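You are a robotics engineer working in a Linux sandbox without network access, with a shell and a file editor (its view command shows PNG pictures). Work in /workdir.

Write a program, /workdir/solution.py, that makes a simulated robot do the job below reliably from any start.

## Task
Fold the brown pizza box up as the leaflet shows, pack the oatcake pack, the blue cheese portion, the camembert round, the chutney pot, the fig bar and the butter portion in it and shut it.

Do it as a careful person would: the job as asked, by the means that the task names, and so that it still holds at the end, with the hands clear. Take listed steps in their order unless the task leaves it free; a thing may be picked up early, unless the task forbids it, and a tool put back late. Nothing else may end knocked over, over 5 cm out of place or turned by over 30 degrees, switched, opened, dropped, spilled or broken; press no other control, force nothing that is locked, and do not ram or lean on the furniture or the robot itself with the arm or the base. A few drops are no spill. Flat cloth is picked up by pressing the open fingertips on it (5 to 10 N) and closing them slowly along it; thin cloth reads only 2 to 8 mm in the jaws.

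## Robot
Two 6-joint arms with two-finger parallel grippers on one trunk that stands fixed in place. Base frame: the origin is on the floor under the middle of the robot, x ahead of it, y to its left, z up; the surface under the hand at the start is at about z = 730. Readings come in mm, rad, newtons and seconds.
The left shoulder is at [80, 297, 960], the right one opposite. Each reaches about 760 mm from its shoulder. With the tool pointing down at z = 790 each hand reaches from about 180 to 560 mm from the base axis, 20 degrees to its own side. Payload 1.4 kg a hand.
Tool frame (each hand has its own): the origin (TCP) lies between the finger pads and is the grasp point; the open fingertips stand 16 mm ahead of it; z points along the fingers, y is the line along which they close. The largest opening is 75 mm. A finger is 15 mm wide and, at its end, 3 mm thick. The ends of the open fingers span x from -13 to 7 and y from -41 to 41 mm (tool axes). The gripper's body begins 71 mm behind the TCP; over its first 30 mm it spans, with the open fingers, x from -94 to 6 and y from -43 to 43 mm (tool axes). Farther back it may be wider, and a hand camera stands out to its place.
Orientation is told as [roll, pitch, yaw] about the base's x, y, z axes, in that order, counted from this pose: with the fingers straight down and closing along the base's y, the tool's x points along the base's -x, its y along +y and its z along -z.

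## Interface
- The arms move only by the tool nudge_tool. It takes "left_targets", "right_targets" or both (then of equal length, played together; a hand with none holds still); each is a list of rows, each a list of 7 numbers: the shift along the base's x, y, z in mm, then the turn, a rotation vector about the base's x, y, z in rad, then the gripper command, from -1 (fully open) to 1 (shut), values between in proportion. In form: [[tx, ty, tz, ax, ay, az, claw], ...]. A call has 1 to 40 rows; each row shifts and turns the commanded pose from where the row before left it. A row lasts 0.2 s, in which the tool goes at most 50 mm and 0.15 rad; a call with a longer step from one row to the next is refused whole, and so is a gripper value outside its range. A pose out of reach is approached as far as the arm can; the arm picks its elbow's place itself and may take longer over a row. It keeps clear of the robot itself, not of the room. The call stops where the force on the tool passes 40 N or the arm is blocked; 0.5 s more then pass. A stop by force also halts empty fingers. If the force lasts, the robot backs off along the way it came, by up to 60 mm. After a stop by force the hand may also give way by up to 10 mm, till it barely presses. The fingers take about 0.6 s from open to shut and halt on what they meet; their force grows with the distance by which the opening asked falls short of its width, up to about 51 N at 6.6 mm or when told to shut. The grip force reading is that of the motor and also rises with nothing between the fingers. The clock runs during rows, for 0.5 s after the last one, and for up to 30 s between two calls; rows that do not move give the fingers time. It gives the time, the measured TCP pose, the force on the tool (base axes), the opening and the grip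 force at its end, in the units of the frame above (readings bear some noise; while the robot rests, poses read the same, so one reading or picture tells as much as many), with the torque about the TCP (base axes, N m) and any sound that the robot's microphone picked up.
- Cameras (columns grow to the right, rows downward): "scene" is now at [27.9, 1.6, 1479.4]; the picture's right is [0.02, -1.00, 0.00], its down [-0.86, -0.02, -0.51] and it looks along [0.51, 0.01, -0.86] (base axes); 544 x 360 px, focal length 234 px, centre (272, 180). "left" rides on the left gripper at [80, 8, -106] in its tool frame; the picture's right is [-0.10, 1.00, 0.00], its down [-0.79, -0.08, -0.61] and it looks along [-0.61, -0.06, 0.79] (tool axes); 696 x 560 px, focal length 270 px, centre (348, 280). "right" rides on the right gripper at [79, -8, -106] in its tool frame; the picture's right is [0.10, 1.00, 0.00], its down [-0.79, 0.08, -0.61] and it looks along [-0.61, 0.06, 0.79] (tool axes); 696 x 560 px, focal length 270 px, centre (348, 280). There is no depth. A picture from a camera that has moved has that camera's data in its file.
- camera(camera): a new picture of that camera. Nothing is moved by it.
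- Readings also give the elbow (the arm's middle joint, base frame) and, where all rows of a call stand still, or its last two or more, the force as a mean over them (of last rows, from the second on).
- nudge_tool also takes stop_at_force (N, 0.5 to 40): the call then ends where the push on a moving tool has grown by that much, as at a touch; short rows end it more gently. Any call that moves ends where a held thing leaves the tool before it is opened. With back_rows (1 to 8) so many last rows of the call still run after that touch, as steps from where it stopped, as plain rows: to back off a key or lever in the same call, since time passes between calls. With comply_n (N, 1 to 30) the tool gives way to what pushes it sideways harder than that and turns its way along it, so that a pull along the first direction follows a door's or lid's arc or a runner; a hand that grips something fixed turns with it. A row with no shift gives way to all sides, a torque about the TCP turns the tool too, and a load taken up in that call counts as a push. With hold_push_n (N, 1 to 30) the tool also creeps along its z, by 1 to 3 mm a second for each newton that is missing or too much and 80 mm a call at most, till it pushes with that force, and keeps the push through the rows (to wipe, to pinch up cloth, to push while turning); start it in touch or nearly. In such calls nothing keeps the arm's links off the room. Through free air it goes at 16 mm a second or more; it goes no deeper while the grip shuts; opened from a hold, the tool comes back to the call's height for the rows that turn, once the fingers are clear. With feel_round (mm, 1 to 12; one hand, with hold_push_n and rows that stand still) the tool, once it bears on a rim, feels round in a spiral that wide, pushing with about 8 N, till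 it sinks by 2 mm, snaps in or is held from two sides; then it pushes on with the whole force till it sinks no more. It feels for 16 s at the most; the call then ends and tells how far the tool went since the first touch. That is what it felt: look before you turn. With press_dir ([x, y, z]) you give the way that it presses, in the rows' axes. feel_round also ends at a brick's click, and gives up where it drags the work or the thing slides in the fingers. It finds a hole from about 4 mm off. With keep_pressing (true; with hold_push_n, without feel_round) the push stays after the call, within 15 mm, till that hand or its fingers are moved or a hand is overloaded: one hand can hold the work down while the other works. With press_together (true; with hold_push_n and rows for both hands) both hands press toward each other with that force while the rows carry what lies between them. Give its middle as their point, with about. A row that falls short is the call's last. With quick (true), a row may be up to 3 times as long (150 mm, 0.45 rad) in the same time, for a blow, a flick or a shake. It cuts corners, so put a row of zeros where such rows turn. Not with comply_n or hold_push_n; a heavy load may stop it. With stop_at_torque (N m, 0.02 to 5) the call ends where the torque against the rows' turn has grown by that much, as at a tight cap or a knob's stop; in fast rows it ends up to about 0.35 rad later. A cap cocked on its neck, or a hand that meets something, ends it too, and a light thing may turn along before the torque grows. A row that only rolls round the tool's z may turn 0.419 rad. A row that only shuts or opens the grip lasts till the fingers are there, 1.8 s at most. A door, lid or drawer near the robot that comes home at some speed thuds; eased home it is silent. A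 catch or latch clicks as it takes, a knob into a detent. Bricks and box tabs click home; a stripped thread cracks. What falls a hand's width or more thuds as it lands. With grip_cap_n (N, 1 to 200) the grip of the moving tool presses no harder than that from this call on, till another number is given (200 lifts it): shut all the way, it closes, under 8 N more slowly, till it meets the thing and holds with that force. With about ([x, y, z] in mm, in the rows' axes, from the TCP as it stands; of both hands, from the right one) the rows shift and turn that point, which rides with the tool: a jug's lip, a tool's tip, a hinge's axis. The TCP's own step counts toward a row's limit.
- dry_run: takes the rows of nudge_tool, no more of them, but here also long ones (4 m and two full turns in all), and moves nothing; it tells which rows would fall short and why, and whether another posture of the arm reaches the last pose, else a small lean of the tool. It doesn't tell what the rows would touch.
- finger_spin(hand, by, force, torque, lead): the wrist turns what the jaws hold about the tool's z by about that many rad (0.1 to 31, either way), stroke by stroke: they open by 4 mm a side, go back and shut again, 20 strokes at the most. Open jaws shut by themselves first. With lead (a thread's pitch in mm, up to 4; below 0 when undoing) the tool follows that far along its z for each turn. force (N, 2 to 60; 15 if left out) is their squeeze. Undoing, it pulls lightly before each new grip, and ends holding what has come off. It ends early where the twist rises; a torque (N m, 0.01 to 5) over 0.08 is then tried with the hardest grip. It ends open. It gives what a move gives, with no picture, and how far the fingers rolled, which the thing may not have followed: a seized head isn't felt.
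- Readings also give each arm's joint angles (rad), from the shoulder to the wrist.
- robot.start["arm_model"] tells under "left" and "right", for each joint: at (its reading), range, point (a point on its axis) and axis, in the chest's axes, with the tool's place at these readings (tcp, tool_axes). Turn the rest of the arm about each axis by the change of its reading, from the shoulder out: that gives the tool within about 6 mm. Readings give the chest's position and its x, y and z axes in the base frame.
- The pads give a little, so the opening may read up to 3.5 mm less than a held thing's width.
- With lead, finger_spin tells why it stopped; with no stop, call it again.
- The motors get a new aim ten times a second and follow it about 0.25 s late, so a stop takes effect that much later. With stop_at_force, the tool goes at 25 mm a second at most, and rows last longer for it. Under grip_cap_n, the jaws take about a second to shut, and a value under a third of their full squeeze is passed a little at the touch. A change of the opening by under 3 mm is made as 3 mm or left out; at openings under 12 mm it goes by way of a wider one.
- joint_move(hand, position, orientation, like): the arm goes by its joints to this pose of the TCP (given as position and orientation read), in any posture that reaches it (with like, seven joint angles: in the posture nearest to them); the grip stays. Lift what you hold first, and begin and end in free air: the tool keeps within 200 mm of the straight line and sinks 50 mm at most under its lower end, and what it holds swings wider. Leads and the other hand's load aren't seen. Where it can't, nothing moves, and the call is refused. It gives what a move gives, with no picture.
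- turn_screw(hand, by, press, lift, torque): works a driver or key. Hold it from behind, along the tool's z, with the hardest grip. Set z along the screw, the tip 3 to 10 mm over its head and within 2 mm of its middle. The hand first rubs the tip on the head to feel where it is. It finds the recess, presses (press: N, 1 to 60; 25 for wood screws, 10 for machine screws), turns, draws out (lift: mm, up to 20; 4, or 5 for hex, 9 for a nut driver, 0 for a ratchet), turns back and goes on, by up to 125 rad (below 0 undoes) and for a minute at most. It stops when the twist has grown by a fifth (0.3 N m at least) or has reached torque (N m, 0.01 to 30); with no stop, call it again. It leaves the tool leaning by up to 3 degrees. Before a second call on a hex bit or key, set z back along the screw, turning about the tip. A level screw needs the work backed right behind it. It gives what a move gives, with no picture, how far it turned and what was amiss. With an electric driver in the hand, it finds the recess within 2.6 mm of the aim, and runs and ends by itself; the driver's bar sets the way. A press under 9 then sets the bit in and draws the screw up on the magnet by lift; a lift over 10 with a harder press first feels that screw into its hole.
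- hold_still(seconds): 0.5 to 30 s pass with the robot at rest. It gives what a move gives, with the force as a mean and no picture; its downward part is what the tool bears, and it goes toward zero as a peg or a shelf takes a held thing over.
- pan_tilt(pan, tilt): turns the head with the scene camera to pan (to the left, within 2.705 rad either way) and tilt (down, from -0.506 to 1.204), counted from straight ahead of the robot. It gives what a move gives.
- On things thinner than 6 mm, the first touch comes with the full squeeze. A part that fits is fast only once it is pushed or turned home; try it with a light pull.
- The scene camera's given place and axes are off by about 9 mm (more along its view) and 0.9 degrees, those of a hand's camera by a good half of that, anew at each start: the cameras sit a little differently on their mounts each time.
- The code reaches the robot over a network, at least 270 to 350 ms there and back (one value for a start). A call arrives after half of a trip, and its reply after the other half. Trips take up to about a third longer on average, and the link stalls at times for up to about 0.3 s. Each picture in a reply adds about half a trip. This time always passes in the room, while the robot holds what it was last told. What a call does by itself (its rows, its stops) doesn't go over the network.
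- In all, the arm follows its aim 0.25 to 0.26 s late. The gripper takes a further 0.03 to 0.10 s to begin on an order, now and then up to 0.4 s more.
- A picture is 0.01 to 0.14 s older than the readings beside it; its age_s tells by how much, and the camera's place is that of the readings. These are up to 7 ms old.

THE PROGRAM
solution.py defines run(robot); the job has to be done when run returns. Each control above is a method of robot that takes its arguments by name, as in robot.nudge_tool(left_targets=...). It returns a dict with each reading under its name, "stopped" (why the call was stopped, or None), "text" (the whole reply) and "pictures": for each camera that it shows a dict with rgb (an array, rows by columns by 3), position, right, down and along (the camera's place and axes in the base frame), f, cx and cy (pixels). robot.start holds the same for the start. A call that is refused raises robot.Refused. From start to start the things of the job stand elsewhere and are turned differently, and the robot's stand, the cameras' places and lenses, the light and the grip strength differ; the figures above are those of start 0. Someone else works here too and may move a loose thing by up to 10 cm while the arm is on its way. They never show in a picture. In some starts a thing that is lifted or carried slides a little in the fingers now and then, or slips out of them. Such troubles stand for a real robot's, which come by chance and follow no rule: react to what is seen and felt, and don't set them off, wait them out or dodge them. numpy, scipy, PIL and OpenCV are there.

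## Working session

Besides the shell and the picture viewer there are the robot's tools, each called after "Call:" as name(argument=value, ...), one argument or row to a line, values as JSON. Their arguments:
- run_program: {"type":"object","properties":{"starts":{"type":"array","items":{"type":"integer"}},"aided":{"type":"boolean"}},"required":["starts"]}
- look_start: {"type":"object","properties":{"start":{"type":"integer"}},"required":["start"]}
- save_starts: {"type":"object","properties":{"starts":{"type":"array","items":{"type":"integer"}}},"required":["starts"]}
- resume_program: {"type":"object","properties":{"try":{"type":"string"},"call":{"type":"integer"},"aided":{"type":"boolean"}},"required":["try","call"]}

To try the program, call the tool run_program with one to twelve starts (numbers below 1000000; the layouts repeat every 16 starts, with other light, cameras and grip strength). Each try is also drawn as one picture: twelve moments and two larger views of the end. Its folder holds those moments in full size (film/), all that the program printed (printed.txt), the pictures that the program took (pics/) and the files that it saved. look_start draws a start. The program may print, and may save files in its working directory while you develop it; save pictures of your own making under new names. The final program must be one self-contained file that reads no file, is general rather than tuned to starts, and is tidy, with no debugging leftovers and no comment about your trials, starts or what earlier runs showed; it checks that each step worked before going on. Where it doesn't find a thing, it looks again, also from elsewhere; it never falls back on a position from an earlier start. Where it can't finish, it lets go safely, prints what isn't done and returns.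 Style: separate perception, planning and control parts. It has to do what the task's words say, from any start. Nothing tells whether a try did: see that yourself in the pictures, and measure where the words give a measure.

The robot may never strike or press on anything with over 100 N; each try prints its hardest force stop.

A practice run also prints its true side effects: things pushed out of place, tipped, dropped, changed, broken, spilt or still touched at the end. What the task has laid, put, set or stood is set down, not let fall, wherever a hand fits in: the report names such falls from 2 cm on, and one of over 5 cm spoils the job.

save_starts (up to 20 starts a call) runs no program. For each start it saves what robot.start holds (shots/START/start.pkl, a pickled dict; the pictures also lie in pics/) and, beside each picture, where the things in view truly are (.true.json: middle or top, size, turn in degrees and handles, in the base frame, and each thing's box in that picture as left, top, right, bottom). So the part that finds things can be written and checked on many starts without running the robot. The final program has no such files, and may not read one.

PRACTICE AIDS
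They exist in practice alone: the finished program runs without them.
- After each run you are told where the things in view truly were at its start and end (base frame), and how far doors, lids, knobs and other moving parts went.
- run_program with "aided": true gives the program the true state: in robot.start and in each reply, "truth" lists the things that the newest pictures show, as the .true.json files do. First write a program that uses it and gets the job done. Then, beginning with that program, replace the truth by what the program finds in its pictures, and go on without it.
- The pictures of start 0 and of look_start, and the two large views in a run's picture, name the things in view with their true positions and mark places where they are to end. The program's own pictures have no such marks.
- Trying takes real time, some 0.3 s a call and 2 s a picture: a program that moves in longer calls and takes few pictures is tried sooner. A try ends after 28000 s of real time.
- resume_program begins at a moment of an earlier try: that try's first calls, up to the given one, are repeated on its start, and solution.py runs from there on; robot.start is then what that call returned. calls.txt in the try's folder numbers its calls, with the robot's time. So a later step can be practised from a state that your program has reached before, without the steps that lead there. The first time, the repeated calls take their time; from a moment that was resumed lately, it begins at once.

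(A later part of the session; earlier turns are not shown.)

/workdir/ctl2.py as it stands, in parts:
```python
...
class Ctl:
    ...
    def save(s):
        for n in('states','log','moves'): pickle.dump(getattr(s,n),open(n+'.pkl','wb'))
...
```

```bash
cd /workdir; sed -n 300,344p runs/073_start225/calls.txt | tr '\n' ';'; echo; ls runs/073_start225/pics | grep png | awk -F_ '$1>=300 && $1<=365' | tr '\n' ' '; echo; sed -n 1,330p src/e_plan.py
```

```text
300 804.0 s hold_still;301 804.3 s camera;302 807.6 s nudge_tool;303 810.4 s nudge_tool;304 812.1 s nudge_tool;305 815.9 s nudge_tool;306 818.9 s nudge_tool;307 820.6 s nudge_tool;308 821.9 s hold_still;309 822.3 s camera;310 825.5 s nudge_tool;311 828.2 s nudge_tool;312 830.0 s nudge_tool;313 832.4 s nudge_tool;314 835.5 s nudge_tool;315 838.9 s nudge_tool;316 840.6 s nudge_tool;317 841.9 s hold_still;318 842.3 s camera;319 845.4 s nudge_tool;320 849.2 s nudge_tool;321 852.9 s nudge_tool;322 863.8 s hold_still;323 870.3 s nudge_tool;324 872.4 s nudge_tool;325 873.7 s hold_still;326 874.1 s camera;327 877.1 s nudge_tool;328 878.5 s hold_still;329 878.8 s camera;330 880.1 s joint_move;331 884.0 s nudge_tool;332 885.3 s hold_still;333 885.7 s camera;334 890.2 s nudge_tool;335 891.7 s nudge_tool;336 898.9 s nudge_tool;337 902.6 s nudge_tool;338 915.5 s hold_still;339 919.5 s nudge_tool;340 922.4 s nudge_tool;341 926.3 s nudge_tool;342 927.7 s hold_still;343 928.0 s camera;344 932.8 s nudge_tool;
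303_right.png 314_right.png 325_right.png 328_right.png 336_right.png 341_right.png 351_right.png 359_right.png 


# ====================================================================================== planning

class Frame:
    """The box's axes at a place (x, y, yaw)."""

    def __init__(self, place):
        self.place, self.R = np.array(place, float), turn(UP, place[2])
        self.origin, self.X, self.Y = np.array([place[0], place[1], TABLE]), self.R[:, 0], self.R[:, 1]

    def at(self, x, y, z):
        return self.origin + self.R @ (x, y, z)

    def local(self, points):
        return (points - self.origin) @ self.R

    def front_tool(self, roll, lean):
        """Jaws across the front wall; the fingers point to the front by `roll`, away from the robot by `lean`."""
        along = (self.Y * sin(roll) - UP * cos(roll)) * cos(lean) + self.X * sin(lean)
        return tool_axes(along, self.Y * cos(roll) + UP * sin(roll))

    def on_lid(self, back, lid, x, along, height):
        """A point of the lid for these angles of back wall and lid, `height` off its inner face."""
        wall, top, normal = (np.array([0, -cos(a), sin(a)]) for a in (back, back + lid, back + lid + 90))
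        return self.at(*(np.array([x, -99.2, CARD / 2]) + 49 * wall + along * top + height * normal))

    def on_flap(self, lid, flap, x, along):
        """A point of the flap for these angles of lid and flap, with the back wall up."""
        return self.on_lid(89, lid, x, PANELS['lid'].length + along * cos(flap), along * sin(flap))


class Crease:
    """The spot where a crease of the lying blank is worked, and the finger that stands inside it."""

    SPOTS = {'near side': (-94, 0, -1), 'far side': (94, 0, 1), 'inner': (-16, 151.5, -1), 'flap': (-25, -336.5, 1),
             'near wing': (-89.6, -257, -1), 'far wing': (89.6, -257, 1)}

    def __init__(self, name, place):
        frame, (x, y, self.finger) = Frame(place), self.SPOTS[name]
        self.name, self.length = name, PANELS[name].length
        self.point, self.out = frame.at(x, y, CARD), frame.R @ PANELS[name].out
        self.axis = cross(self.out, UP)

    def tool(self, roll, lean=0):
        """Jaws across the crease, rolled the way that the panel folds."""
        return tool_axes(self.out * sin(roll) - UP * cos(roll), -self.finger * self.out) @ turn(EY, -lean)

    def astride(self, roll, height, aside=0):
        """Tool pose with the fingertips `height` up a panel that stands at 90 + roll degrees."""
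        R = self.tool(roll)
        return self.point - UP * CARD / 2 - height * R[:, 2] - aside * self.finger * R[:, 1], R

    def place_for(self, x, yaw):
        """The box's place that has this spot at x, and at its present y."""
        return np.r_[(x, self.point[1]) - (turn(UP, yaw) @ [*self.SPOTS[self.name][:2], 0])[:2], yaw]


class Site:
    """Places for the box that suit the arms' reach and keep clear of the table's edge, the tray and the back."""

    def __init__(self, edge, back, tray):
        self.edge = edge
        self.near_crease = max(edge - 4, 314)
        far_x, near_x = np.clip(back - 150, edge + 55, 405), max(edge + 100, 400)
        self.walls = np.array([far_x, min(-220, tray - 232), 0])
        self.front = np.array([near_x, min(-130, tray - 232), 0])
        lid_y = min(-90, tray - 135)
        self.rolled = np.array([near_x, max(self.front[1], min(lid_y, -130)), 0])
        skew = -8 if lid_y < -150 else 0
        self.near_wing = np.array([(max(edge + 8, 312) if edge > 265 else 326) + 89.6 - 4.4 * skew, lid_y, skew])
        self.far_wing = np.array([far_x, lid_y, skew])
        self.packing = np.array([max(edge + 95, 405), lid_y, 0])


def first(options, test):
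    for option in options:
        if test(option):
            return option
    raise Interrupted('out of reach')


class Bench:
    """What all steps share: looking, going about, moving the box and trying again."""

    PARK = {'left': (np.array([300, 370, 930.0]), upright(0)), 'right': (np.array([270, -560, 930.0]), upright(-30))}

    def __init__(self, robot):
        self.body = Body(robot)
        self.left, self.right = self.body.hands
        self.belief = Belief({hand.name: hand.nominal for hand in self.body.hands})
        self.foods, self.site, self.doubts, self.located, self.carried = foods(), None, {}, False, None
        for hand in self.body.hands:
            if hand.name in robot.start['pictures']:
                self.belief.check_mount(self.body.shoot(hand, robot.start['pictures'][hand.name]))
        self.calibrate()

    @property
    def frame(self):
        return Frame(self.belief.place)

    def calibrate(self):
        for hand in self.body.hands:
            hand.calibrate(*self.belief.true_arm(hand.name))

    def persist(self, step, tries):
        """Repeat a step till it reports that it is done; after a mishap, free the hands first."""
        mishap = False
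        for _ in range(tries):
            try:
                if mishap:
                    self.free_hands()
                mishap = False
                if step():
                    return True
            except (Interrupted, ValueError, cv2.error):
                mishap = True
        return False

    def free_hands(self):
        for hand in self.body.hands:
            hand.cancel()
        for hand in self.body.hands:
            if hand.aim.squeeze or hand.tip()[0][2] < TABLE + 150:
                self.body.withdraw(hand)
        self.belief.loosen(10, 3)
        self.park(self.left)

    def travel(self, hand, point, R, width=None, finger=0):
        if hand.adrift and not hand.rows and hand.tip()[0][2] > TABLE + HOVER - 20:
            self.body.regain(hand)
        turns, shifts = panel_poses(self.belief.place, self.belief.angles)
        box = np.einsum('nij,nj->ni', turns[EDGE_PANEL], EDGE_POINT) + shifts[EDGE_PANEL]
        box = box[(box[:, 2] > TABLE + 30) & self.located]
        hand.travel(point, R, width, finger, np.r_[np.c_[box, np.full(len(box), 2)], self.body.other(hand).spheres()])

    def hover(self, hand, point, heading):
        for veer in (0, -25, 25, -50, 50, -75):
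            with suppress(Interrupted):
                return self.travel(hand, point, hand.leaned(point, upright(heading + veer)), None if hand.aim.squeeze else 60)
        raise Interrupted('out of reach')

    def front_pose(self, hand, points, roll, least=6):
        """Jaws across the front wall, leaning no more than it takes to reach all the points."""
        frame = self.frame
        return frame.front_tool(roll, first(range(least, 70, 2), lambda a: all(hand.reaches(p, frame.front_tool(roll, a - 2)) for p in points)))

    def park(self, hand):
        if norm(hand.aimed_tip()[0] - self.PARK[hand.name][0]) > 30:
            self.travel(hand, *self.PARK[hand.name])
            self.body.play()

    def stand_clear(self):
        self.free_hands()
        self.park(self.right)
        return True

    def expect(self, name, angle, low=None, high=None):
        """Note what a crease should be at now; with a range, it is sought there at the next inspection."""
        self.belief.set_angle(name, angle, 3)
        self.doubts.pop(name, None)
        if low is not None:
            self.doubts[name] = (low, high)

    def look(self, hand, measure=()):
        """Update the belief from where the hand is, and seek the named creases. Gives the shot, or None."""
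        unknown = {name: span for name, span in self.doubts.items() if name in measure}
        others = {name: span for name, span in self.doubts.items() if name not in measure}
        for _ in range(2):
            shot = self.body.shoot(hand)
            self.belief.check_mount(shot)
            if self.belief.track(shot, unknown, others):
                self.doubts = others
                self.calibrate()
                return shot
        return None

    def inspect(self, hand, spot, heading, measure=()):
        """Look at the box with the fingertips at a spot of its frame; search for it if it isn't there."""
        for _ in range(2):
            point = self.frame.at(*spot)
            self.hover(hand, np.maximum(point, (250, -999, 0)), self.belief.place[2] + heading)
            shot = self.look(hand, measure)
            if shot:
                return shot
            self.search()
        raise Interrupted('box not recognised')

    def confirm(self, hand):
        """Look from where the hand is, before it acts."""
        if not self.look(hand):
            self.free_hands()
            self.search()
            raise Interrupted('box not where expected')

    def search(self):
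        """Find the box from high up, wherever it lies on the table."""
        self.park(self.left)
        for x, y, heading in ((380, -270, 0), (370, -170, 10), (340, -380, 15)):
            self.hover(self.right, np.array([x, y, 985.0]), heading)
            shot = self.body.shoot(self.right)
            if self.belief.find(shot, np.arange(280, 640, 8.0), np.arange(-420, 40, 8.0), np.arange(-45, 40, 3.0), self.doubts):
                self.located = True
                self.calibrate()
                return shot
        raise Interrupted('box not found')

    def food_shot(self, hand):
        shot = self.body.shoot(hand)
        camera, tool, _ = self.belief.camera(shot)
        shot.mask_robot(camera, tool)
        return shot, camera

    def scout(self, wanted):
        """Look for foods over the tray's side of the table, from one place after another; gives those that were found."""
        best = dict.fromkeys(wanted, (None, 0.4))
        for x, y, heading in ((370, 130, -20), (420, 210, -10), (330, 20, -20), (300, 200, 10), (420, 60, -60)):
            unsure = [food for food in wanted if best[food][1] < 0.52]
            if unsure:
                self.hover(self.left, np.array([x, y, 930.0]), heading)
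                shot, camera = self.food_shot(self.left)
                for food in unsure:
                    best[food] = max(best[food], food.seek(shot, camera, spots_around((460, 130), 250)), key=lambda fit: fit[1])
        for food in wanted:
            food.place = best[food][0]
        return [food for food in wanted if food.place is not None]

    def survey(self):
        """Find box, foods and table edge; the views from all sides also calibrate the arms."""
        shots = [self.search(), self.inspect(self.right, (-20, -150, 115), 70)]
        self.hover(self.left, np.array([370, 130, 945.0]), -20)
        shots += [self.inspect(self.right, (-30, -90, 95), -30), self.look(self.left) or self.food_shot(self.left)[0]]
        places = np.array([food.place[:2] for food in self.scout(self.foods)], 'f4')
        if len(places) < 4:
            return False
        centre, size, angle = cv2.minAreaRect(places)
        tray = cv2.boxPoints((centre, np.add(size, 100), angle))[:, 1].min()
        turns, shifts = panel_poses(self.belief.place, self.belief.angles)
        blank = EDGE_POINT @ turns[0].T + shifts[0]
        edge = table_edge([(shot, self.belief.camera(shot)[0]) for shot in shots])
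        self.site = Site(edge, blank[:, 0].max(), max(tray, blank[:, 1].max()))
        self.park(self.left)
        return True

    def drag(self, shift):
        """Slide the flat blank under a fingertip."""
        hand, start = self.right, self.frame.at(-35, -55, CARD)
        end = start + 1.1 * shift
        facing = upright(hand.bearing(start))
        R, last = hand.leaned(start + 3 * UP, hand.leaned(start + HOVER * UP, facing)), hand.leaned(end, facing)
        self.travel(hand, start + HOVER * UP, R, 12)
        hand.go(start + 6 * UP, speed=90)
        hand.go(start, force=-9 * UP)
        hand.go(start + 4 * unit(shift), force=3.5 * unit(shift) - 9 * UP)
        hand.go(end, last, force=3.5 * unit(shift) - 9 * UP, speed=50)
        hand.rest(1)
        hand.go()
        hand.go(end + HOVER * UP, hand.leaned(end + HOVER * UP, last))
        self.body.play()
        self.belief.place[:2] += shift[:2]
        self.belief.loosen(6 + 0.15 * norm(shift), 3)

    def grip_side(self, name, y, roll, lean=0):
        """Take a standing side wall by its faces."""
        hand, crease = self.right, Crease(name, self.belief.place)
        point = crease.point + y * self.frame.Y + 20 * UP
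        lean = first(range(lean, -20, -3), lambda a: all(hand.reaches(point + z * UP, crease.tool(roll, a), 0, 50) for z in (0, 52)))
        self.travel(hand, point + 52 * UP + 3 * crease.out, crease.tool(roll, lean), 50)
        hand.go(point + 3 * crease.out, speed=80)
        hand.go(point, width=3, squeeze=SHUT)
        hand.rest(4)
        self.body.play(cap=200)
        if not hand.holds(1, 10):
            raise Interrupted('missed the side wall')
        self.expect(name, 89)

    def shift(self, hands, end, start=None):
        """Carry the held box over the table to another place."""
        start = self.frame if start is None else Frame(start)
        way = end - start.place
        count = int(norm(way * [1, 1, 5]) / 20) + 1
        for hand in hands:
            (point, R), force = hand.aimed_tip(hand.aim.finger), hand.aim.force
            for share in np.arange(1, count + 1) / count:
                frame = Frame(start.place + way * share)
                hand.go(frame.at(*start.local(point)), frame.R @ start.R.T @ R, force=force, speed=200)
            hand.rest(1)
        self.belief.place[:] = end
        self.belief.loosen(4, 1 + 0.15 * abs(way[2]))

    def let_go(self, hand, width=40):
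        hand.go()
        hand.go(width=width)
        hand.rest(1)
        point, R = hand.aimed_tip(hand.aim.finger)
        point = np.r_[point[:2], max(TABLE + HOVER + 4, point[2] + 20)]
        hand.go(point, hand.leaned(point, R))
        self.body.play(cap=200)

    def leeway(self, place, slack):
        """Twice the slack for a place to which the box has been carried already."""
        return np.multiply(slack, 2 if np.array_equal(place, self.carried) else 1)

    def astray(self, place, slack=(18, 30, 7)):
        return (abs(self.belief.place - place) > self.leeway(place, slack)).any()

    def carry(self, place):
        """Move the box by its near side wall."""
        self.grip_side('near side', 20, -1)
        self.shift([self.right], place)
        self.let_go(self.right)
        self.carried = place
        self.expect('near side', 84)


class Folder:
    """Folds the blank as the leaflet shows."""

    PINCHES = [(17, 6, 0.3), (21, 6, 0.1), (14, 4, 0.3)]    # squeeze, inward pull and share of the push, try by try

    # The inner fingertip's marks for the front strip: y, z, roll, width, and push along y and z. The front wall is
    # raised by its own face, let spring back and met again with open jaws. Then the fingertip presses close beside
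    # the narrow rim, so that the rim folds over the ears before the inner wall comes down.
    UNDER_STRIP = [(217, 40, -42, 0, 0, 0), (213, 7, -42, 0, 0, 0), (170, 8, -44, 0, -1.5, 0)]
    FRONT_UP = [(143, 22, -50, 0, -2.5, 3), (126, 36, -54, 0, -4, 2), (102, 40, -55, 0, -5, -1.5)]
    AGAIN = [(135, 42, -55, 0, 0, 0), (162, 46, -55, 0, 0, 0), (166, 64, -55, 50, 0, 0), (128, 66, -55, 50, -1.5, 0), (96, 66, -55, 50, -4, -0.5)]
    OVER_RIM = [(80, 70, -55, 50, -5.5, -1), (72, 66, -56, 52, -5, -2.5)]
    TO_HINGE = (91, 62, -65, 22, -4, -3)
    ON_RIM = [(89, 58, -62, 22, -4, -8), (87, 54, -56, 33, -7, -11)]
    RIM_DOWN = [(85, 48, -48, 28, -4.5, -15), (85, 46, -48, 26, -3, -19), (85, 44, -48, 26, -2, -22)]
```

```bash
cd /workdir; sed -n 590,690p src/e_plan.py; sed -n 150,219p src/f_pack.py
```

```text
            bench.confirm(hand)
        self.body.heard = ''
        bench.expect('front', 45, 0, 100)
        for marks in (self.UNDER_STRIP, self.FRONT_UP, self.AGAIN):
            self.sweep(marks)
        if bench.astray(site.rolled, (99, 50, 99)):
            self.right.go(force=5 * bench.frame.Y - 3 * UP)
            self.body.play()
            bench.shift([self.right, hand], site.rolled)
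            self.press_side()
            bench.look(self.right)
        self.latched = self.fold_rim() and self.seat_tabs()
        if not self.latched:
            bench.let_go(hand, 75)
            bench.park(hand)
            return bench.let_go(self.right)
        for name, angle in (('front', 90), ('rim', 88), ('inner', 92), ('near side', 89), ('far side', 89)):
            bench.expect(name, angle)
        self.level_rim()
        bench.park(hand)
        self.right.go(moment=-0.25 * bench.frame.Y)
        bench.shift([self.right], site.near_wing)
        bench.let_go(self.right)
        return True

    def press_side(self):
        frame = self.bench.frame
        self.right.go(force=2.5 * frame.Y - 14 * UP, moment=0.15 * frame.Y)

    def sweep(self, marks, rise=0):
        """Lead the inner left fingertip through these marks; gives the y and z at which it ends."""
        hand, frame = self.left, self.bench.frame
        lean = first(range(6, 50, 2), lambda a: all(hand.reaches(frame.at(-5, y, z), frame.front_tool(roll, a - 2), -1, width + 15)
                                                    for y, z, roll, width, *_ in marks))
        for y, z, roll, width, along, up in marks:
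            hand.go(frame.at(-5, y, z + rise), frame.front_tool(roll, lean), width, finger=-1, force=along * frame.Y + up * UP, speed=60)
            hand.rest(1)
            if y < 200:
                self.body.play()
        return frame.local(hand.tip(-1)[0])[1:]

    def fold_rim(self):
        """Fold rim and inner wall over; tells whether the jaws end astride the double wall."""
        sunk = max(self.bench.frame.local(self.left.tip(-1)[0])[2] - 78, 0)
        for rise in (0, 5, 10):
            self.sweep(self.OVER_RIM, -sunk)
            if self.sweep([self.TO_HINGE], rise)[1] > 59:
                break
        self.sweep(self.ON_RIM)
        for mark in self.RIM_DOWN:
            if self.sweep([mark])[1] < 46:
                break
        y, z = self.sweep(self.INNER_DOWN)
        return y < 88 and z < 36

    def seat_tabs(self):
        """Squeeze the double wall flat at its foot, then ease the grip and stroke it down till both tabs have clicked."""
        hand, frame = self.left, self.bench.frame
        for stroke, (roll, cap, push) in enumerate(self.STROKES):
            R = self.bench.front_pose(hand, [frame.at(-5, 96, z) for z in (4, 32)], roll)
            try:
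                if stroke:
                    hand.go(force=-2 * UP)
                    hand.go(width=36)
                    hand.rest(1)
                    hand.go(frame.at(-5, 96, 30), R, finger=0, speed=40)
                    hand.rest(1)
                hand.go(frame.at(-5, 76, 16), R, 40, finger=-1, force=-2 * UP, speed=40)
                hand.rest(1)
                self.body.play(cap=200)
                hand.go(frame.at(-5, 96, 12), width=8, squeeze=SHUT, finger=0, force=-frame.Y - UP, speed=40)
                hand.rest(6)
                self.body.play()
                if frame.local(hand.tip()[0])[1] > 115:
                    return False
                hand.rest(2)
                hand.go(frame.at(-5, 96, 6), force=-frame.Y - push * UP, speed=40)
                hand.rest(4)
                self.body.play(cap=cap)
            except Interrupted:
                hand.cancel()
                self.press_side()
                self.body.play(cap=200)
            if self.body.heard.count('click') >= 2:
                return True
        return 'click' in self.body.heard

    def level_rim(self):
        """Press the latched wall fully home: the shut fingertips slant over its rim, where the jaws have just felt it."""
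        aside = np.clip(self.bench.frame.local(self.left.tip()[0])[1] - 95.7, -10, 3)
        self.bench.let_go(self.left, 36)
        self.sweep([(y + aside, *mark) for y, *mark in self.ACROSS_RIM])
        self.body.wait(10)
        self.bench.let_go(self.left, 0)

    def flap(self):
        site = self.bench.site
        if self.stands('flap', 62):
            return True
        if self.bench.astray(site.near_wing, (35, 60, 15)):
            return self.bench.carry(site.near_wing)
                bench.travel(hand, np.r_[pose[0][:2], TABLE + HOVER + 8], pose[1])
                if not bench.look(hand) and not searched:
                    searched = bench.search()
                elif norm(bench.frame.at(*slot, 0) - before.at(*slot, 0)) < 12:
                    if not self.lower(hand, *(grasp.put(slot)[1:] or pose)):
                        break
                    bench.let_go(hand, hand.width + 10)
                    food.place = np.r_[bench.frame.at(*slot, 0)[:2], bench.frame.place[2] + 90]
                    return self.packed.append(food)
            except Interrupted:
                hand.cancel()
                if not hand.holds(grasp.span - 6, grasp.span + 4):
                    raise
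        _, tip, R = grasp.pick()
        bench.travel(hand, np.r_[tip[:2], TABLE + HOVER], R)
        self.lower(hand, tip, R)
        bench.let_go(hand, hand.width + 10)
        raise Interrupted('no room for the food')

    def take_stock(self):
        """See from above which foods lie in the box; one that wasn't put there has to show clearly."""
        bench, found = self.bench, []
        bench.park(bench.right)
        for view, (spot, heading) in enumerate((((-20, 40, 130), -45), ((10, 60, 110), -90), ((-20, 0, 110), -10))):
            if not view or any(food not in found for food in self.packed):
                shot = bench.inspect(bench.left, spot, heading)
                spots = np.array([bench.frame.at(*spot, 0)[:2] for spot in spots_around((0, 0), 76, 4)])
                for food in bench.foods:
                    place, quality = food.seek(shot, bench.belief.camera(shot)[0], spots)
                    if food not in found and quality > (0.47 if food in self.packed else 0.58):
                        food.place = place
                        found.append(food)
        return found

    def pack(self):
        """Stow the loose foods. One that has fallen into the box is first taken again and set down properly."""
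        boxed = self.take_stock()
        fallen = [food for food in boxed if food not in self.packed and sum(food in tried for tried in self.tried) < 5]
        self.packed = [food for food in boxed if food not in fallen]
        if len(self.packed) == len(self.bench.foods):
            return True
        for grasp, slot in self.plan(fallen or self.bench.scout([food for food in self.bench.foods if food not in boxed])):
            self.take(grasp)
            self.stow(grasp, slot)


def job(bench, folder, packer):
    """The steps in their order: what each one does, its method, and how often it may be tried."""
    return [('find the things', bench.survey, 4),
            ('fold the near side up', folder.near_side, 24), ('fold the far side up', folder.far_side, 24),
            ('turn the near ears in', folder.near_ears, 8), ('lift the front strip', folder.front_edge, 12),
            ('turn the far ears in', folder.far_ears, 8), ('roll the front wall', folder.front_wall, 5),
            ('fold the flap', folder.flap, 20), ('fold the near wing', folder.near_wing, 24),
            ('fold the far wing', folder.far_wing, 24), ('raise the back wall', folder.back_wall, 6),
            ('pack the foods', packer.pack, 16), ('shut the lid', folder.shut, 4)]


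def work(bench, steps):
    for index, (_, step, tries) in enumerate(steps):
        if not bench.persist(step, tries):
            print('Not done:', '; '.join(name for name, *_ in steps[index:]))
            break
    else:
        print('The box is folded, packed and shut.')
    bench.persist(bench.stand_clear, 3)


def run(robot):
    bench = Bench(robot)
    work(bench, job(bench, Folder(bench), Packer(bench)))
```

```bash
cd /workdir; python3 - <<'E'
from PIL import Image
import glob
fs=['303','314','325','328','336','341','351','359']
ims=[Image.open(f'runs/073_start225/pics/{f}_right.png').convert('RGB').resize((464,373)) for f in fs]
W=Image.new('RGB',(464*4,373*2))
for i,im in enumerate(ims): W.paste(im,((i%4)*464,(i//4)*373))
W.save('/tmp/v.png')
E
ls runs/073_start225/pics | grep png | tail -32 | tr '\n' ' '; ls runs/073_start230/pics | grep png | tail -42 | tr '\n' ' '
```

```text
385_left.png 396_right.png 399_right.png 401_right.png 405_right.png 408_right.png 410_right.png 413_right.png 417_right.png 419_right.png 422_right.png 425_right.png 427_right.png 430_right.png 433_right.png 435_right.png 438_right.png 441_right.png 444_right.png 447_right.png 450_right.png 452_right.png 455_right.png 458_right.png 460_right.png 463_right.png 466_right.png 468_right.png 472_right.png 475_right.png 477_right.png 480_right.png 306_right.png 316_right.png 319_right.png 328_right.png 334_right.png 345_right.png 354_right.png 363_right.png 372_right.png 375_right.png 379_left.png 390_right.png 393_right.png 395_right.png 399_right.png 402_right.png 404_right.png 407_right.png 411_right.png 413_right.png 416_right.png 419_right.png 421_right.png 424_right.png 427_right.png 429_right.png 432_right.png 436_right.png 438_right.png 441_right.png 444_right.png 446_right.png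 449_right.png 452_right.png 454_right.png 457_right.png 460_right.png 462_right.png 466_right.png 469_right.png 471_right.png 474_right.png 
```

View /tmp/v.png

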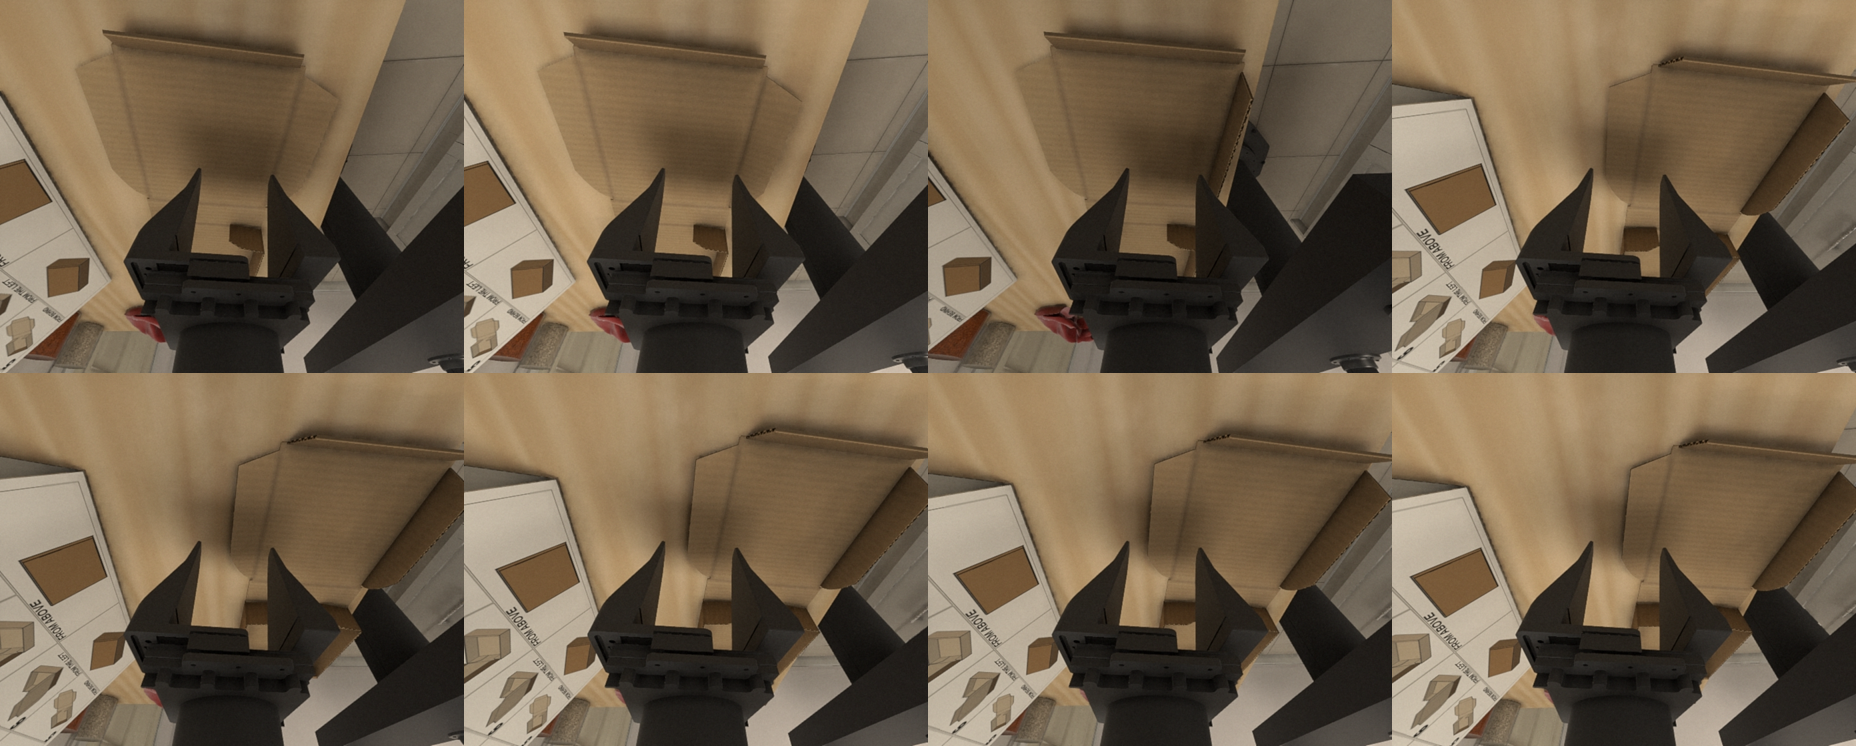

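```bash
cd /workdir; python3 - <<'E'
from PIL import Image
import glob,os
out=[]
for run,lo in (('225',372),('230',366)):
    fs=[f for f in sorted(glob.glob(f'runs/073_start{run}/pics/*.png')) if int(os.path.basename(f)[:3])>=lo][:8]
    print(fs)
    out+=fs
W=Image.new('RGB',(464*4,373*4))
for i,f in enumerate(out): W.paste(Image.open(f).convert('RGB').resize((464,373)),((i%4)*464,(i//4)*373))
W.save('/tmp/v.png')
E
sed -n 325,350p runs/073_start230/calls.txt | tr '\n' ';'
```

```text
['runs/073_start225/pics/378_right.png', 'runs/073_start225/pics/381_right.png', 'runs/073_start225/pics/385_left.png', 'runs/073_start225/pics/396_right.png', 'runs/073_start225/pics/399_right.png', 'runs/073_start225/pics/401_right.png', 'runs/073_start225/pics/405_right.png', 'runs/073_start225/pics/408_right.png']
['runs/073_start230/pics/372_right.png', 'runs/073_start230/pics/375_right.png', 'runs/073_start230/pics/379_left.png', 'runs/073_start230/pics/390_right.png', 'runs/073_start230/pics/393_right.png', 'runs/073_start230/pics/395_right.png', 'runs/073_start230/pics/399_right.png', 'runs/073_start230/pics/402_right.png']
325 867.2 s camera;326 868.5 s joint_move;327 872.4 s nudge_tool;328 873.7 s hold_still;329 874.1 s camera;330 878.6 s nudge_tool;331 880.0 s nudge_tool;332 887.2 s nudge_tool;333 890.8 s nudge_tool;334 903.7 s hold_still;335 907.6 s nudge_tool;336 910.6 s nudge_tool;337 914.5 s nudge_tool;338 915.9 s hold_still;339 916.2 s camera;340 920.8 s nudge_tool;341 922.1 s hold_still;342 922.5 s camera;343 924.2 s hold_still;344 924.6 s camera;345 928.9 s nudge_tool;346 933.0 s nudge_tool;347 934.3 s hold_still;348 934.7 s camera;349 941.0 s nudge_tool;350 942.4 s hold_still;
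```

View /tmp/v.png

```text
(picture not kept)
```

```bash
cd /workdir; sed -n 150,408p src/b_see.py
```

```text
        """Peaks of edge strength (0 to 1) within `reach` steps to either side of each sample."""
        offsets = np.arange(-reach - 16, reach + 17)
        line = self.pixels[:, None] + self.normal[:, None] * (self.step[:, None] * offsets)[..., None]
        length = norm(self.stroke, axis=1, keepdims=True) + 1e-9
        taps = (self.stroke * np.clip(6 * length, 3, 14) / length)[:, None] * np.linspace(-1, 1, 9)[:, None]
        profile = lookup(shot.grey, line[:, :, None] + taps[:, None]).mean(2)
        clear = lookup(shot.clear, line) > 0.5
        slope = gaussian_filter1d(profile, 1.7, order=1) * 6
        sharp = abs(slope) - 0.7 * abs(gaussian_filter1d(profile, 8, order=1)) * 6
        sharp *= np.where(self.darkens[:, None] & (slope > 0), 0.25, 1)
        valley = gaussian_filter1d(profile, 8) - gaussian_filter1d(profile, 3.2)
        valley -= 2.5 * abs(gaussian_filter1d(profile, 6, order=1))
        strength = np.where(self.soft[:, None], valley / 0.012, sharp / 0.05)
        peak = (strength > np.roll(strength, 1, 1)) & (strength >= np.roll(strength, -1, 1)) & (strength > 0) & clear
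        self.peaks = (peak * strength ** 2 / (1 + strength ** 2))[:, 16:-16]
        self.clear = clear[:, 16:-16]
        return self

    def support(self, blur):
        """For each sample and offset: how much edge lies near, and where its middle is."""
        offsets = np.arange(self.peaks.shape[1]) - self.peaks.shape[1] // 2
        weight, moment = (gaussian_filter1d(v, blur, mode='constant') * blur * 2.5 for v in (self.peaks, self.peaks * offsets))
        return weight, moment / (weight + 1e-9)

    def gradient(self):
        """How many steps each sample moves across itself for a twist (turn, shift) of its panel."""
        camera = self.camera
        slant = ((self.pixels - camera.centre) * self.normal).sum(1, keepdims=True)
        push = np.c_[camera.f * self.normal, -slant] @ camera.axes.T / (self.depth * self.step)[:, None]
        return np.c_[cross(self.points, push), push]


def evidence(weight, clear):
    """Log odds that a sample lies on an edge of the box."""
    return np.log(0.35 + 2.6 * np.minimum(weight, 1)) * clear


def twists(points, axes):
    return np.c_[axes, cross(points, axes)]


class Belief:
    """Gaussian estimate of the arms' errors, the box's place and its creases.

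    For each arm: joint offsets (6) and gains (6), tilt and shift of its foot (6), turn and shift of its
    camera (6). JITTER is the error of a single picture's camera pose."""

    ARM = {'right': slice(0, 24), 'left': slice(24, 48)}
    PLACE, ANGLES, JITTER = slice(48, 51), slice(51, 51 + len(NAMES)), slice(-6, None)

    def __init__(self, arms):
        self.arms = arms
        self.jitter = np.array([rad(0.15)] * 3 + [0.5] * 3)
        self.cov = np.diag(np.r_[np.ones(51), np.full(len(NAMES), 1e-3), self.jitter] ** 2)
        self.mean = np.zeros(len(self.cov))
        for name, where in self.ARM.items():
            arm = arms[name]
            p, _, points, axes = arm.chain(arm.solve(arm.middle, DOWN_POSE))
            root = np.diag(np.r_[rad([0.9] * 3 + [2.6] * 3), [0.009] * 6, rad([0.3, 0.5, 0.3]), [3.5] * 3, [rad(0.4)] * 3, [4.5] * 3])
            root[15:18, :6] = -cross(axes, p - points).T @ root[:6, :6]
            self.cov[where, where] = root @ root.T
            self.mean[where][13] = rad(-0.8)
        self.random, self.mount_checks = np.random.default_rng(0), dict.fromkeys(arms, 0)

    place = property(lambda self: self.mean[self.PLACE])
    angles = property(lambda self: self.mean[self.ANGLES])

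    def true_arm(self, name, mean=None):
        """The arm as it truly stands, with the offsets and gains of its joints."""
        errors = (self.mean if mean is None else mean)[self.ARM[name]]
        return self.arms[name].moved(errors[12:15], errors[15:18]), errors[:6].copy(), errors[6:12].copy()

    def angle(self, name):
        return self.angles[NAMES.index(name)]

    def reset(self, where, values, spread):
        self.mean[where] = values
        self.cov[where, :] = self.cov[:, where] = 0
        index = np.arange(len(self.mean))[where]
        self.cov[index, index] = np.square(spread)

    def set_angle(self, name, value, spread):
        self.reset(self.ANGLES.start + NAMES.index(name), value, spread)

    def loosen(self, shift, yaw):
        """The box may have moved by about this much."""
        self.cov[self.PLACE, self.PLACE] += np.diag([shift, shift, yaw]) ** 2

    def camera(self, shot, mean=None):
        """The camera's estimated pose, the tool's, and the twists of the camera by the state's parts."""
        mean = self.mean if mean is None else mean
        mount = mean[self.ARM[shot.name]][18:] + mean[self.JITTER]
        arm, offsets, gains = self.true_arm(shot.name, mean)
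        swing = shot.joints - arm.home
        p, R, points, axes = arm.chain(shot.joints + offsets + gains * swing)
        camera = Camera(shot.picture, p + R @ (shot.mount + mount[3:]), R @ spin(mount[:3]) @ shot.mount_axes)
        joints, still = twists(points, axes), np.zeros((3, 3))
        moves = np.r_[joints, joints * swing[:, None], twists(arm.middle, np.eye(3)), np.c_[still, np.eye(3)],
                      twists(camera.position, R.T), np.c_[still, R.T]]
        return camera, (p, R), moves

    def check_mount(self, shot):
        """Learn how a camera sits on its hand from where its first pictures show the open fingertips."""
        def camera(mount):
            return Camera(shot.picture, shot.mount + mount[3:], spin(mount[:3]) @ shot.mount_axes)

        if shot.width < 55 or self.mount_checks[shot.name] >= 6:
            return
        where = np.arange(len(self.mean))[self.ARM[shot.name]][18:]
        for finger in (-1, 1):
            mount, tip, J = self.mean[where], tip_offset(finger, shot.width) + 5 * EX, np.zeros((2, len(self.mean)))
            offset, quality = fingertip_offset(shot, camera(mount), finger)
            pixels = np.array([camera(mount + step).project(tip)[0] for step in np.eye(7, 6, -1) * 1e-4])
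            J[:, where] = (pixels[1:] - pixels[0]).T / 1e-4
            weight = np.linalg.inv(J @ self.cov @ J.T + 3 * np.eye(2))
            if quality > 0.45 and offset @ weight @ offset < 16:
                gain = self.cov @ J.T @ weight
                self.mean, self.cov = self.mean + gain @ offset, self.cov - gain @ J @ self.cov
                self.mount_checks[shot.name] += 1

    def jacobian(self, shot, edges, mean):
        gradient, moves = edges.gradient(), self.camera(shot, mean)[2]
        J = np.zeros((len(gradient), len(mean)))
        J[:, self.ARM[shot.name]] = -gradient @ moves.T
        J[:, self.JITTER] = -gradient @ moves[18:].T
        J[:, self.PLACE] = np.c_[gradient[:, 3:5], gradient @ rad(twists(edges.shifts[:1], UP[None])[0])]
        hinges, axes = (np.einsum('nij,nj->ni', edges.turns, [getattr(p, k) for p in PANELS.values()]) for k in ('hinge', 'axis'))
        creases = gradient @ rad(twists(hinges + edges.shifts, axes)).T * RIDES[edges.panel]
        J[:, self.ANGLES.start + 1:self.ANGLES.stop] = creases[:, 1:]
        return J

    def match(self, shot, mean, spread, tries, ignore=()):
        """Slide the edge model onto the picture from many starting points around `mean`.

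        `spread` scales their scatter. Gives the best one's score, state and covariance, and the share of
        the edges in view that were found."""
        edges = Edges(self.camera(shot, mean)[0], mean[self.PLACE], mean[self.ANGLES], ignore)
        if len(edges.points) < 10:
            return -np.inf, mean, self.cov, 0.0
        root = np.linalg.cholesky(self.cov + 1e-12 * np.eye(len(mean)))
        J = self.jacobian(shot, edges, mean) @ root
        inside = (abs(edges.pixels - edges.camera.centre) < edges.camera.centre + 20).all(1)
        basis = np.linalg.svd(J * inside[:, None], full_matrices=False)[2][:12]
        A, prior = J @ basis.T, np.linalg.solve(root, self.mean - mean)
        width = np.median(norm(A[inside], axis=1)) * spread if inside.any() else 0
        reach = int(np.clip(4 * width, 14, 130))
        edges.trace(shot, reach)
        states = self.random.normal(size=(tries, len(basis))) * spread * (np.arange(tries) > 0)[:, None]
        rows, outer = np.arange(len(A)), (A[:, :, None] * A[:, None]).reshape(len(A), -1)
        for blur in np.repeat([b for b in (12, 7, 4) if b < 0.6 * width] + [2.5, 1.7], 3):
            weight, middle = edges.support(blur)
            index = np.clip(np.rint(states @ A.T).astype(int) + reach, 0, 2 * reach)
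            trust = weight[rows, index] / (weight[rows, index] + 0.25) / (blur + 1) ** 2 * inside
            information = (trust @ outer).reshape(tries, len(basis), -1) + np.eye(len(basis))
            states = np.linalg.solve(information, ((trust * middle[rows, index]) @ A + basis @ prior)[..., None])[..., 0]
        index = np.clip(np.rint(states @ A.T).astype(int) + reach, 0, 2 * reach)
        scores = evidence(weight[rows, index], edges.clear[rows, index]).sum(1) - ((states - basis @ prior) ** 2).sum(1)
        best = scores.argmax()
        state = prior + basis.T @ (states[best] - basis @ prior)
        cov = root @ (np.eye(len(mean)) + basis.T @ (np.linalg.inv(information[best]) - np.eye(len(basis))) @ basis) @ root.T
        seen = edges.clear[rows, index[best]]
        found = (weight[rows, index[best]][seen] > 0.3).sum() / max(seen.sum(), 25)
        return scores[best], mean + root @ state, cov, found

    def settle(self, shot, mean, spread=1.2, tries=150, ignore=()):
        for k in range(3):
            score, mean, cov, found = self.match(shot, mean, spread * (1, 0.25, 0)[k], (tries, 20, 1)[k], ignore)
        return score, mean, cov, found

    def accept(self, score, mean, cov, found):
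        if found < 0.55 or score < 8:
            return False
        self.mean, self.cov = mean, cov
        self.reset(self.JITTER, 0, self.jitter)
        for arm in self.ARM.values():
            self.cov[arm, arm] += np.diag([rad(0.02)] * 6 + [0] * 9 + [0.1] * 3 + [0] * 6) ** 2
        return True

    def rough_places(self, shot, xs, ys, yaws, ignore, count=4):
        """The likeliest places of the box on a grid, by the picture's edges of each direction."""
        maps = []
        for heading in np.arange(12) * 15:
            u, v = np.meshgrid(np.arange(-9, 10), np.arange(-9, 10))
            along, across = u * cos(heading) + v * sin(heading), v * cos(heading) - u * sin(heading)
            bell = np.exp(-along ** 2 / 40 - across ** 2 / 4.5)
            kernels = (bell * across, bell * (across ** 2 - (bell * across ** 2).sum() / bell.sum()))
            step, valley = (cv2.filter2D(shot.grey, -1, (2 * k / abs(k).sum()).astype('f4')) for k in kernels)
            for strength in (abs(step) / 0.05, np.maximum(valley - 0.5 * abs(step), 0) / 0.02):
                near = cv2.dilate(strength ** 2 / (1 + strength ** 2) * shot.clear, np.ones((9, 9)))
                maps.append((near - cv2.GaussianBlur(near, (0, 0), 16)) * shot.clear)
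        maps, camera, results = np.array(maps), self.camera(shot)[0], []
        shifts = np.array([(x, y, 0) for x in xs for y in ys])
        for yaw in yaws:
            edges = Edges(camera, (xs.mean(), ys.mean(), yaw), self.angles, ignore)
            points = edges.points[::2] + (shifts - shifts.mean(0))[:, None]
            pixels = camera.project(points)[0]
            stroke = camera.project(points + edges.along[::2])[0] - pixels
            layer = np.rint(deg(np.arctan2(stroke[..., 1], stroke[..., 0])) / 15).astype(int) % 12 * 2 + edges.soft[::2]
            u, v = np.clip(pixels, 0, np.array(shot.grey.shape[::-1]) - 1).astype(int).T
            results.append(np.c_[shifts[:, :2], np.full(len(shifts), yaw), maps[layer.T, v, u].sum(0)])
        results, places = np.concatenate(results), []
        for _ in range(count):
            places.append(results[results[:, 3].argmax(), :3])
            results = results[(abs(results[:, :3] - places[-1]) > (20, 20, 7)).any(1)]
        return places

    def find(self, shot, xs, ys, yaws, doubtful=()):
        """Search a wide area for the box; tells whether it was found."""
        shot.mask_robot(*self.camera(shot)[:2])
        results, mean, cov, ignore = [], self.mean, self.cov, riders(doubtful)
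        for place in self.rough_places(shot, xs, ys, yaws, ignore):
            self.mean, self.cov = mean.copy(), cov.copy()
            self.reset(self.PLACE, place, (25, 25, 5))
            results.append(self.settle(shot, self.mean, 0.6, 400, ignore))
        self.mean, self.cov = mean, cov
        return self.accept(*max(results, key=lambda r: r[0]))

    def scan(self, shot, mean, name, angles):
        """The angle at which a panel's cut edges fit the picture best.

        A view edge on counts little, and so does a line that hasn't the card's warm colour on its inner side."""
        camera, scores = self.camera(shot, mean)[0], []
        warmth = np.log((shot.smooth[..., 0] + 4) / (shot.smooth[..., 2] + 4))
        turns, shifts = panel_poses(mean[self.PLACE], mean[self.ANGLES])
        pixels = camera.project(np.array([(x, y, CARD) for x in range(-70, 71, 20) for y in range(-310, 90, 20)]) @ turns[0].T + shifts[0])[0]
        card = lookup(warmth, pixels)[lookup(shot.clear, pixels) > 0.5]
        warmth = np.exp(-(np.minimum(warmth - (np.median(card) if len(card) else 0), 0) / 0.2) ** 2)
        for angle in angles:
            trial = mean[self.ANGLES].copy()
            trial[NAMES.index(name)] = angle
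            edges = Edges(camera, mean[self.PLACE], trial, only=name)
            scores.append(0)
            if len(edges.points):
                weight = edges.trace(shot, 8).support(3.0)[0][:, 8] * lookup(warmth, edges.pixels - 4 * edges.normal)
                scores[-1] = edges.telling @ evidence(weight, edges.clear[:, 8])
        return angles[np.argmax(scores)]

    def track(self, shot, unknown=None, doubtful=()):
        """Update from a picture; tells whether the box was recognised.

        `unknown` maps panels to the range in which their angle is sought; `doubtful` ones are left out."""
        shot.mask_robot(*self.camera(shot)[:2])
        ignore, cov = riders([*(unknown or {}), *doubtful]), self.cov.copy()
        fit = self.settle(shot, self.mean, ignore=ignore)
        if fit[3] < 0.72:
            self.loosen(20, 5)
            wider = self.settle(shot, self.mean, 1.0, 600, ignore)
            if wider[0] > fit[0] + 8:
                fit = wider
            else:
                self.cov = cov
        if unknown and fit[3] > 0.45:
            mean = fit[1]
            for name, (low, high) in unknown.items():
                angle = self.scan(shot, mean, name, np.arange(low, high + 1.0, 1.25))
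                self.set_angle(name, angle, 4)
                mean[self.ANGLES.start + NAMES.index(name)] = angle
            fit = self.settle(shot, mean, 0.1, 20, riders(doubtful))
        return self.accept(*fit)
```

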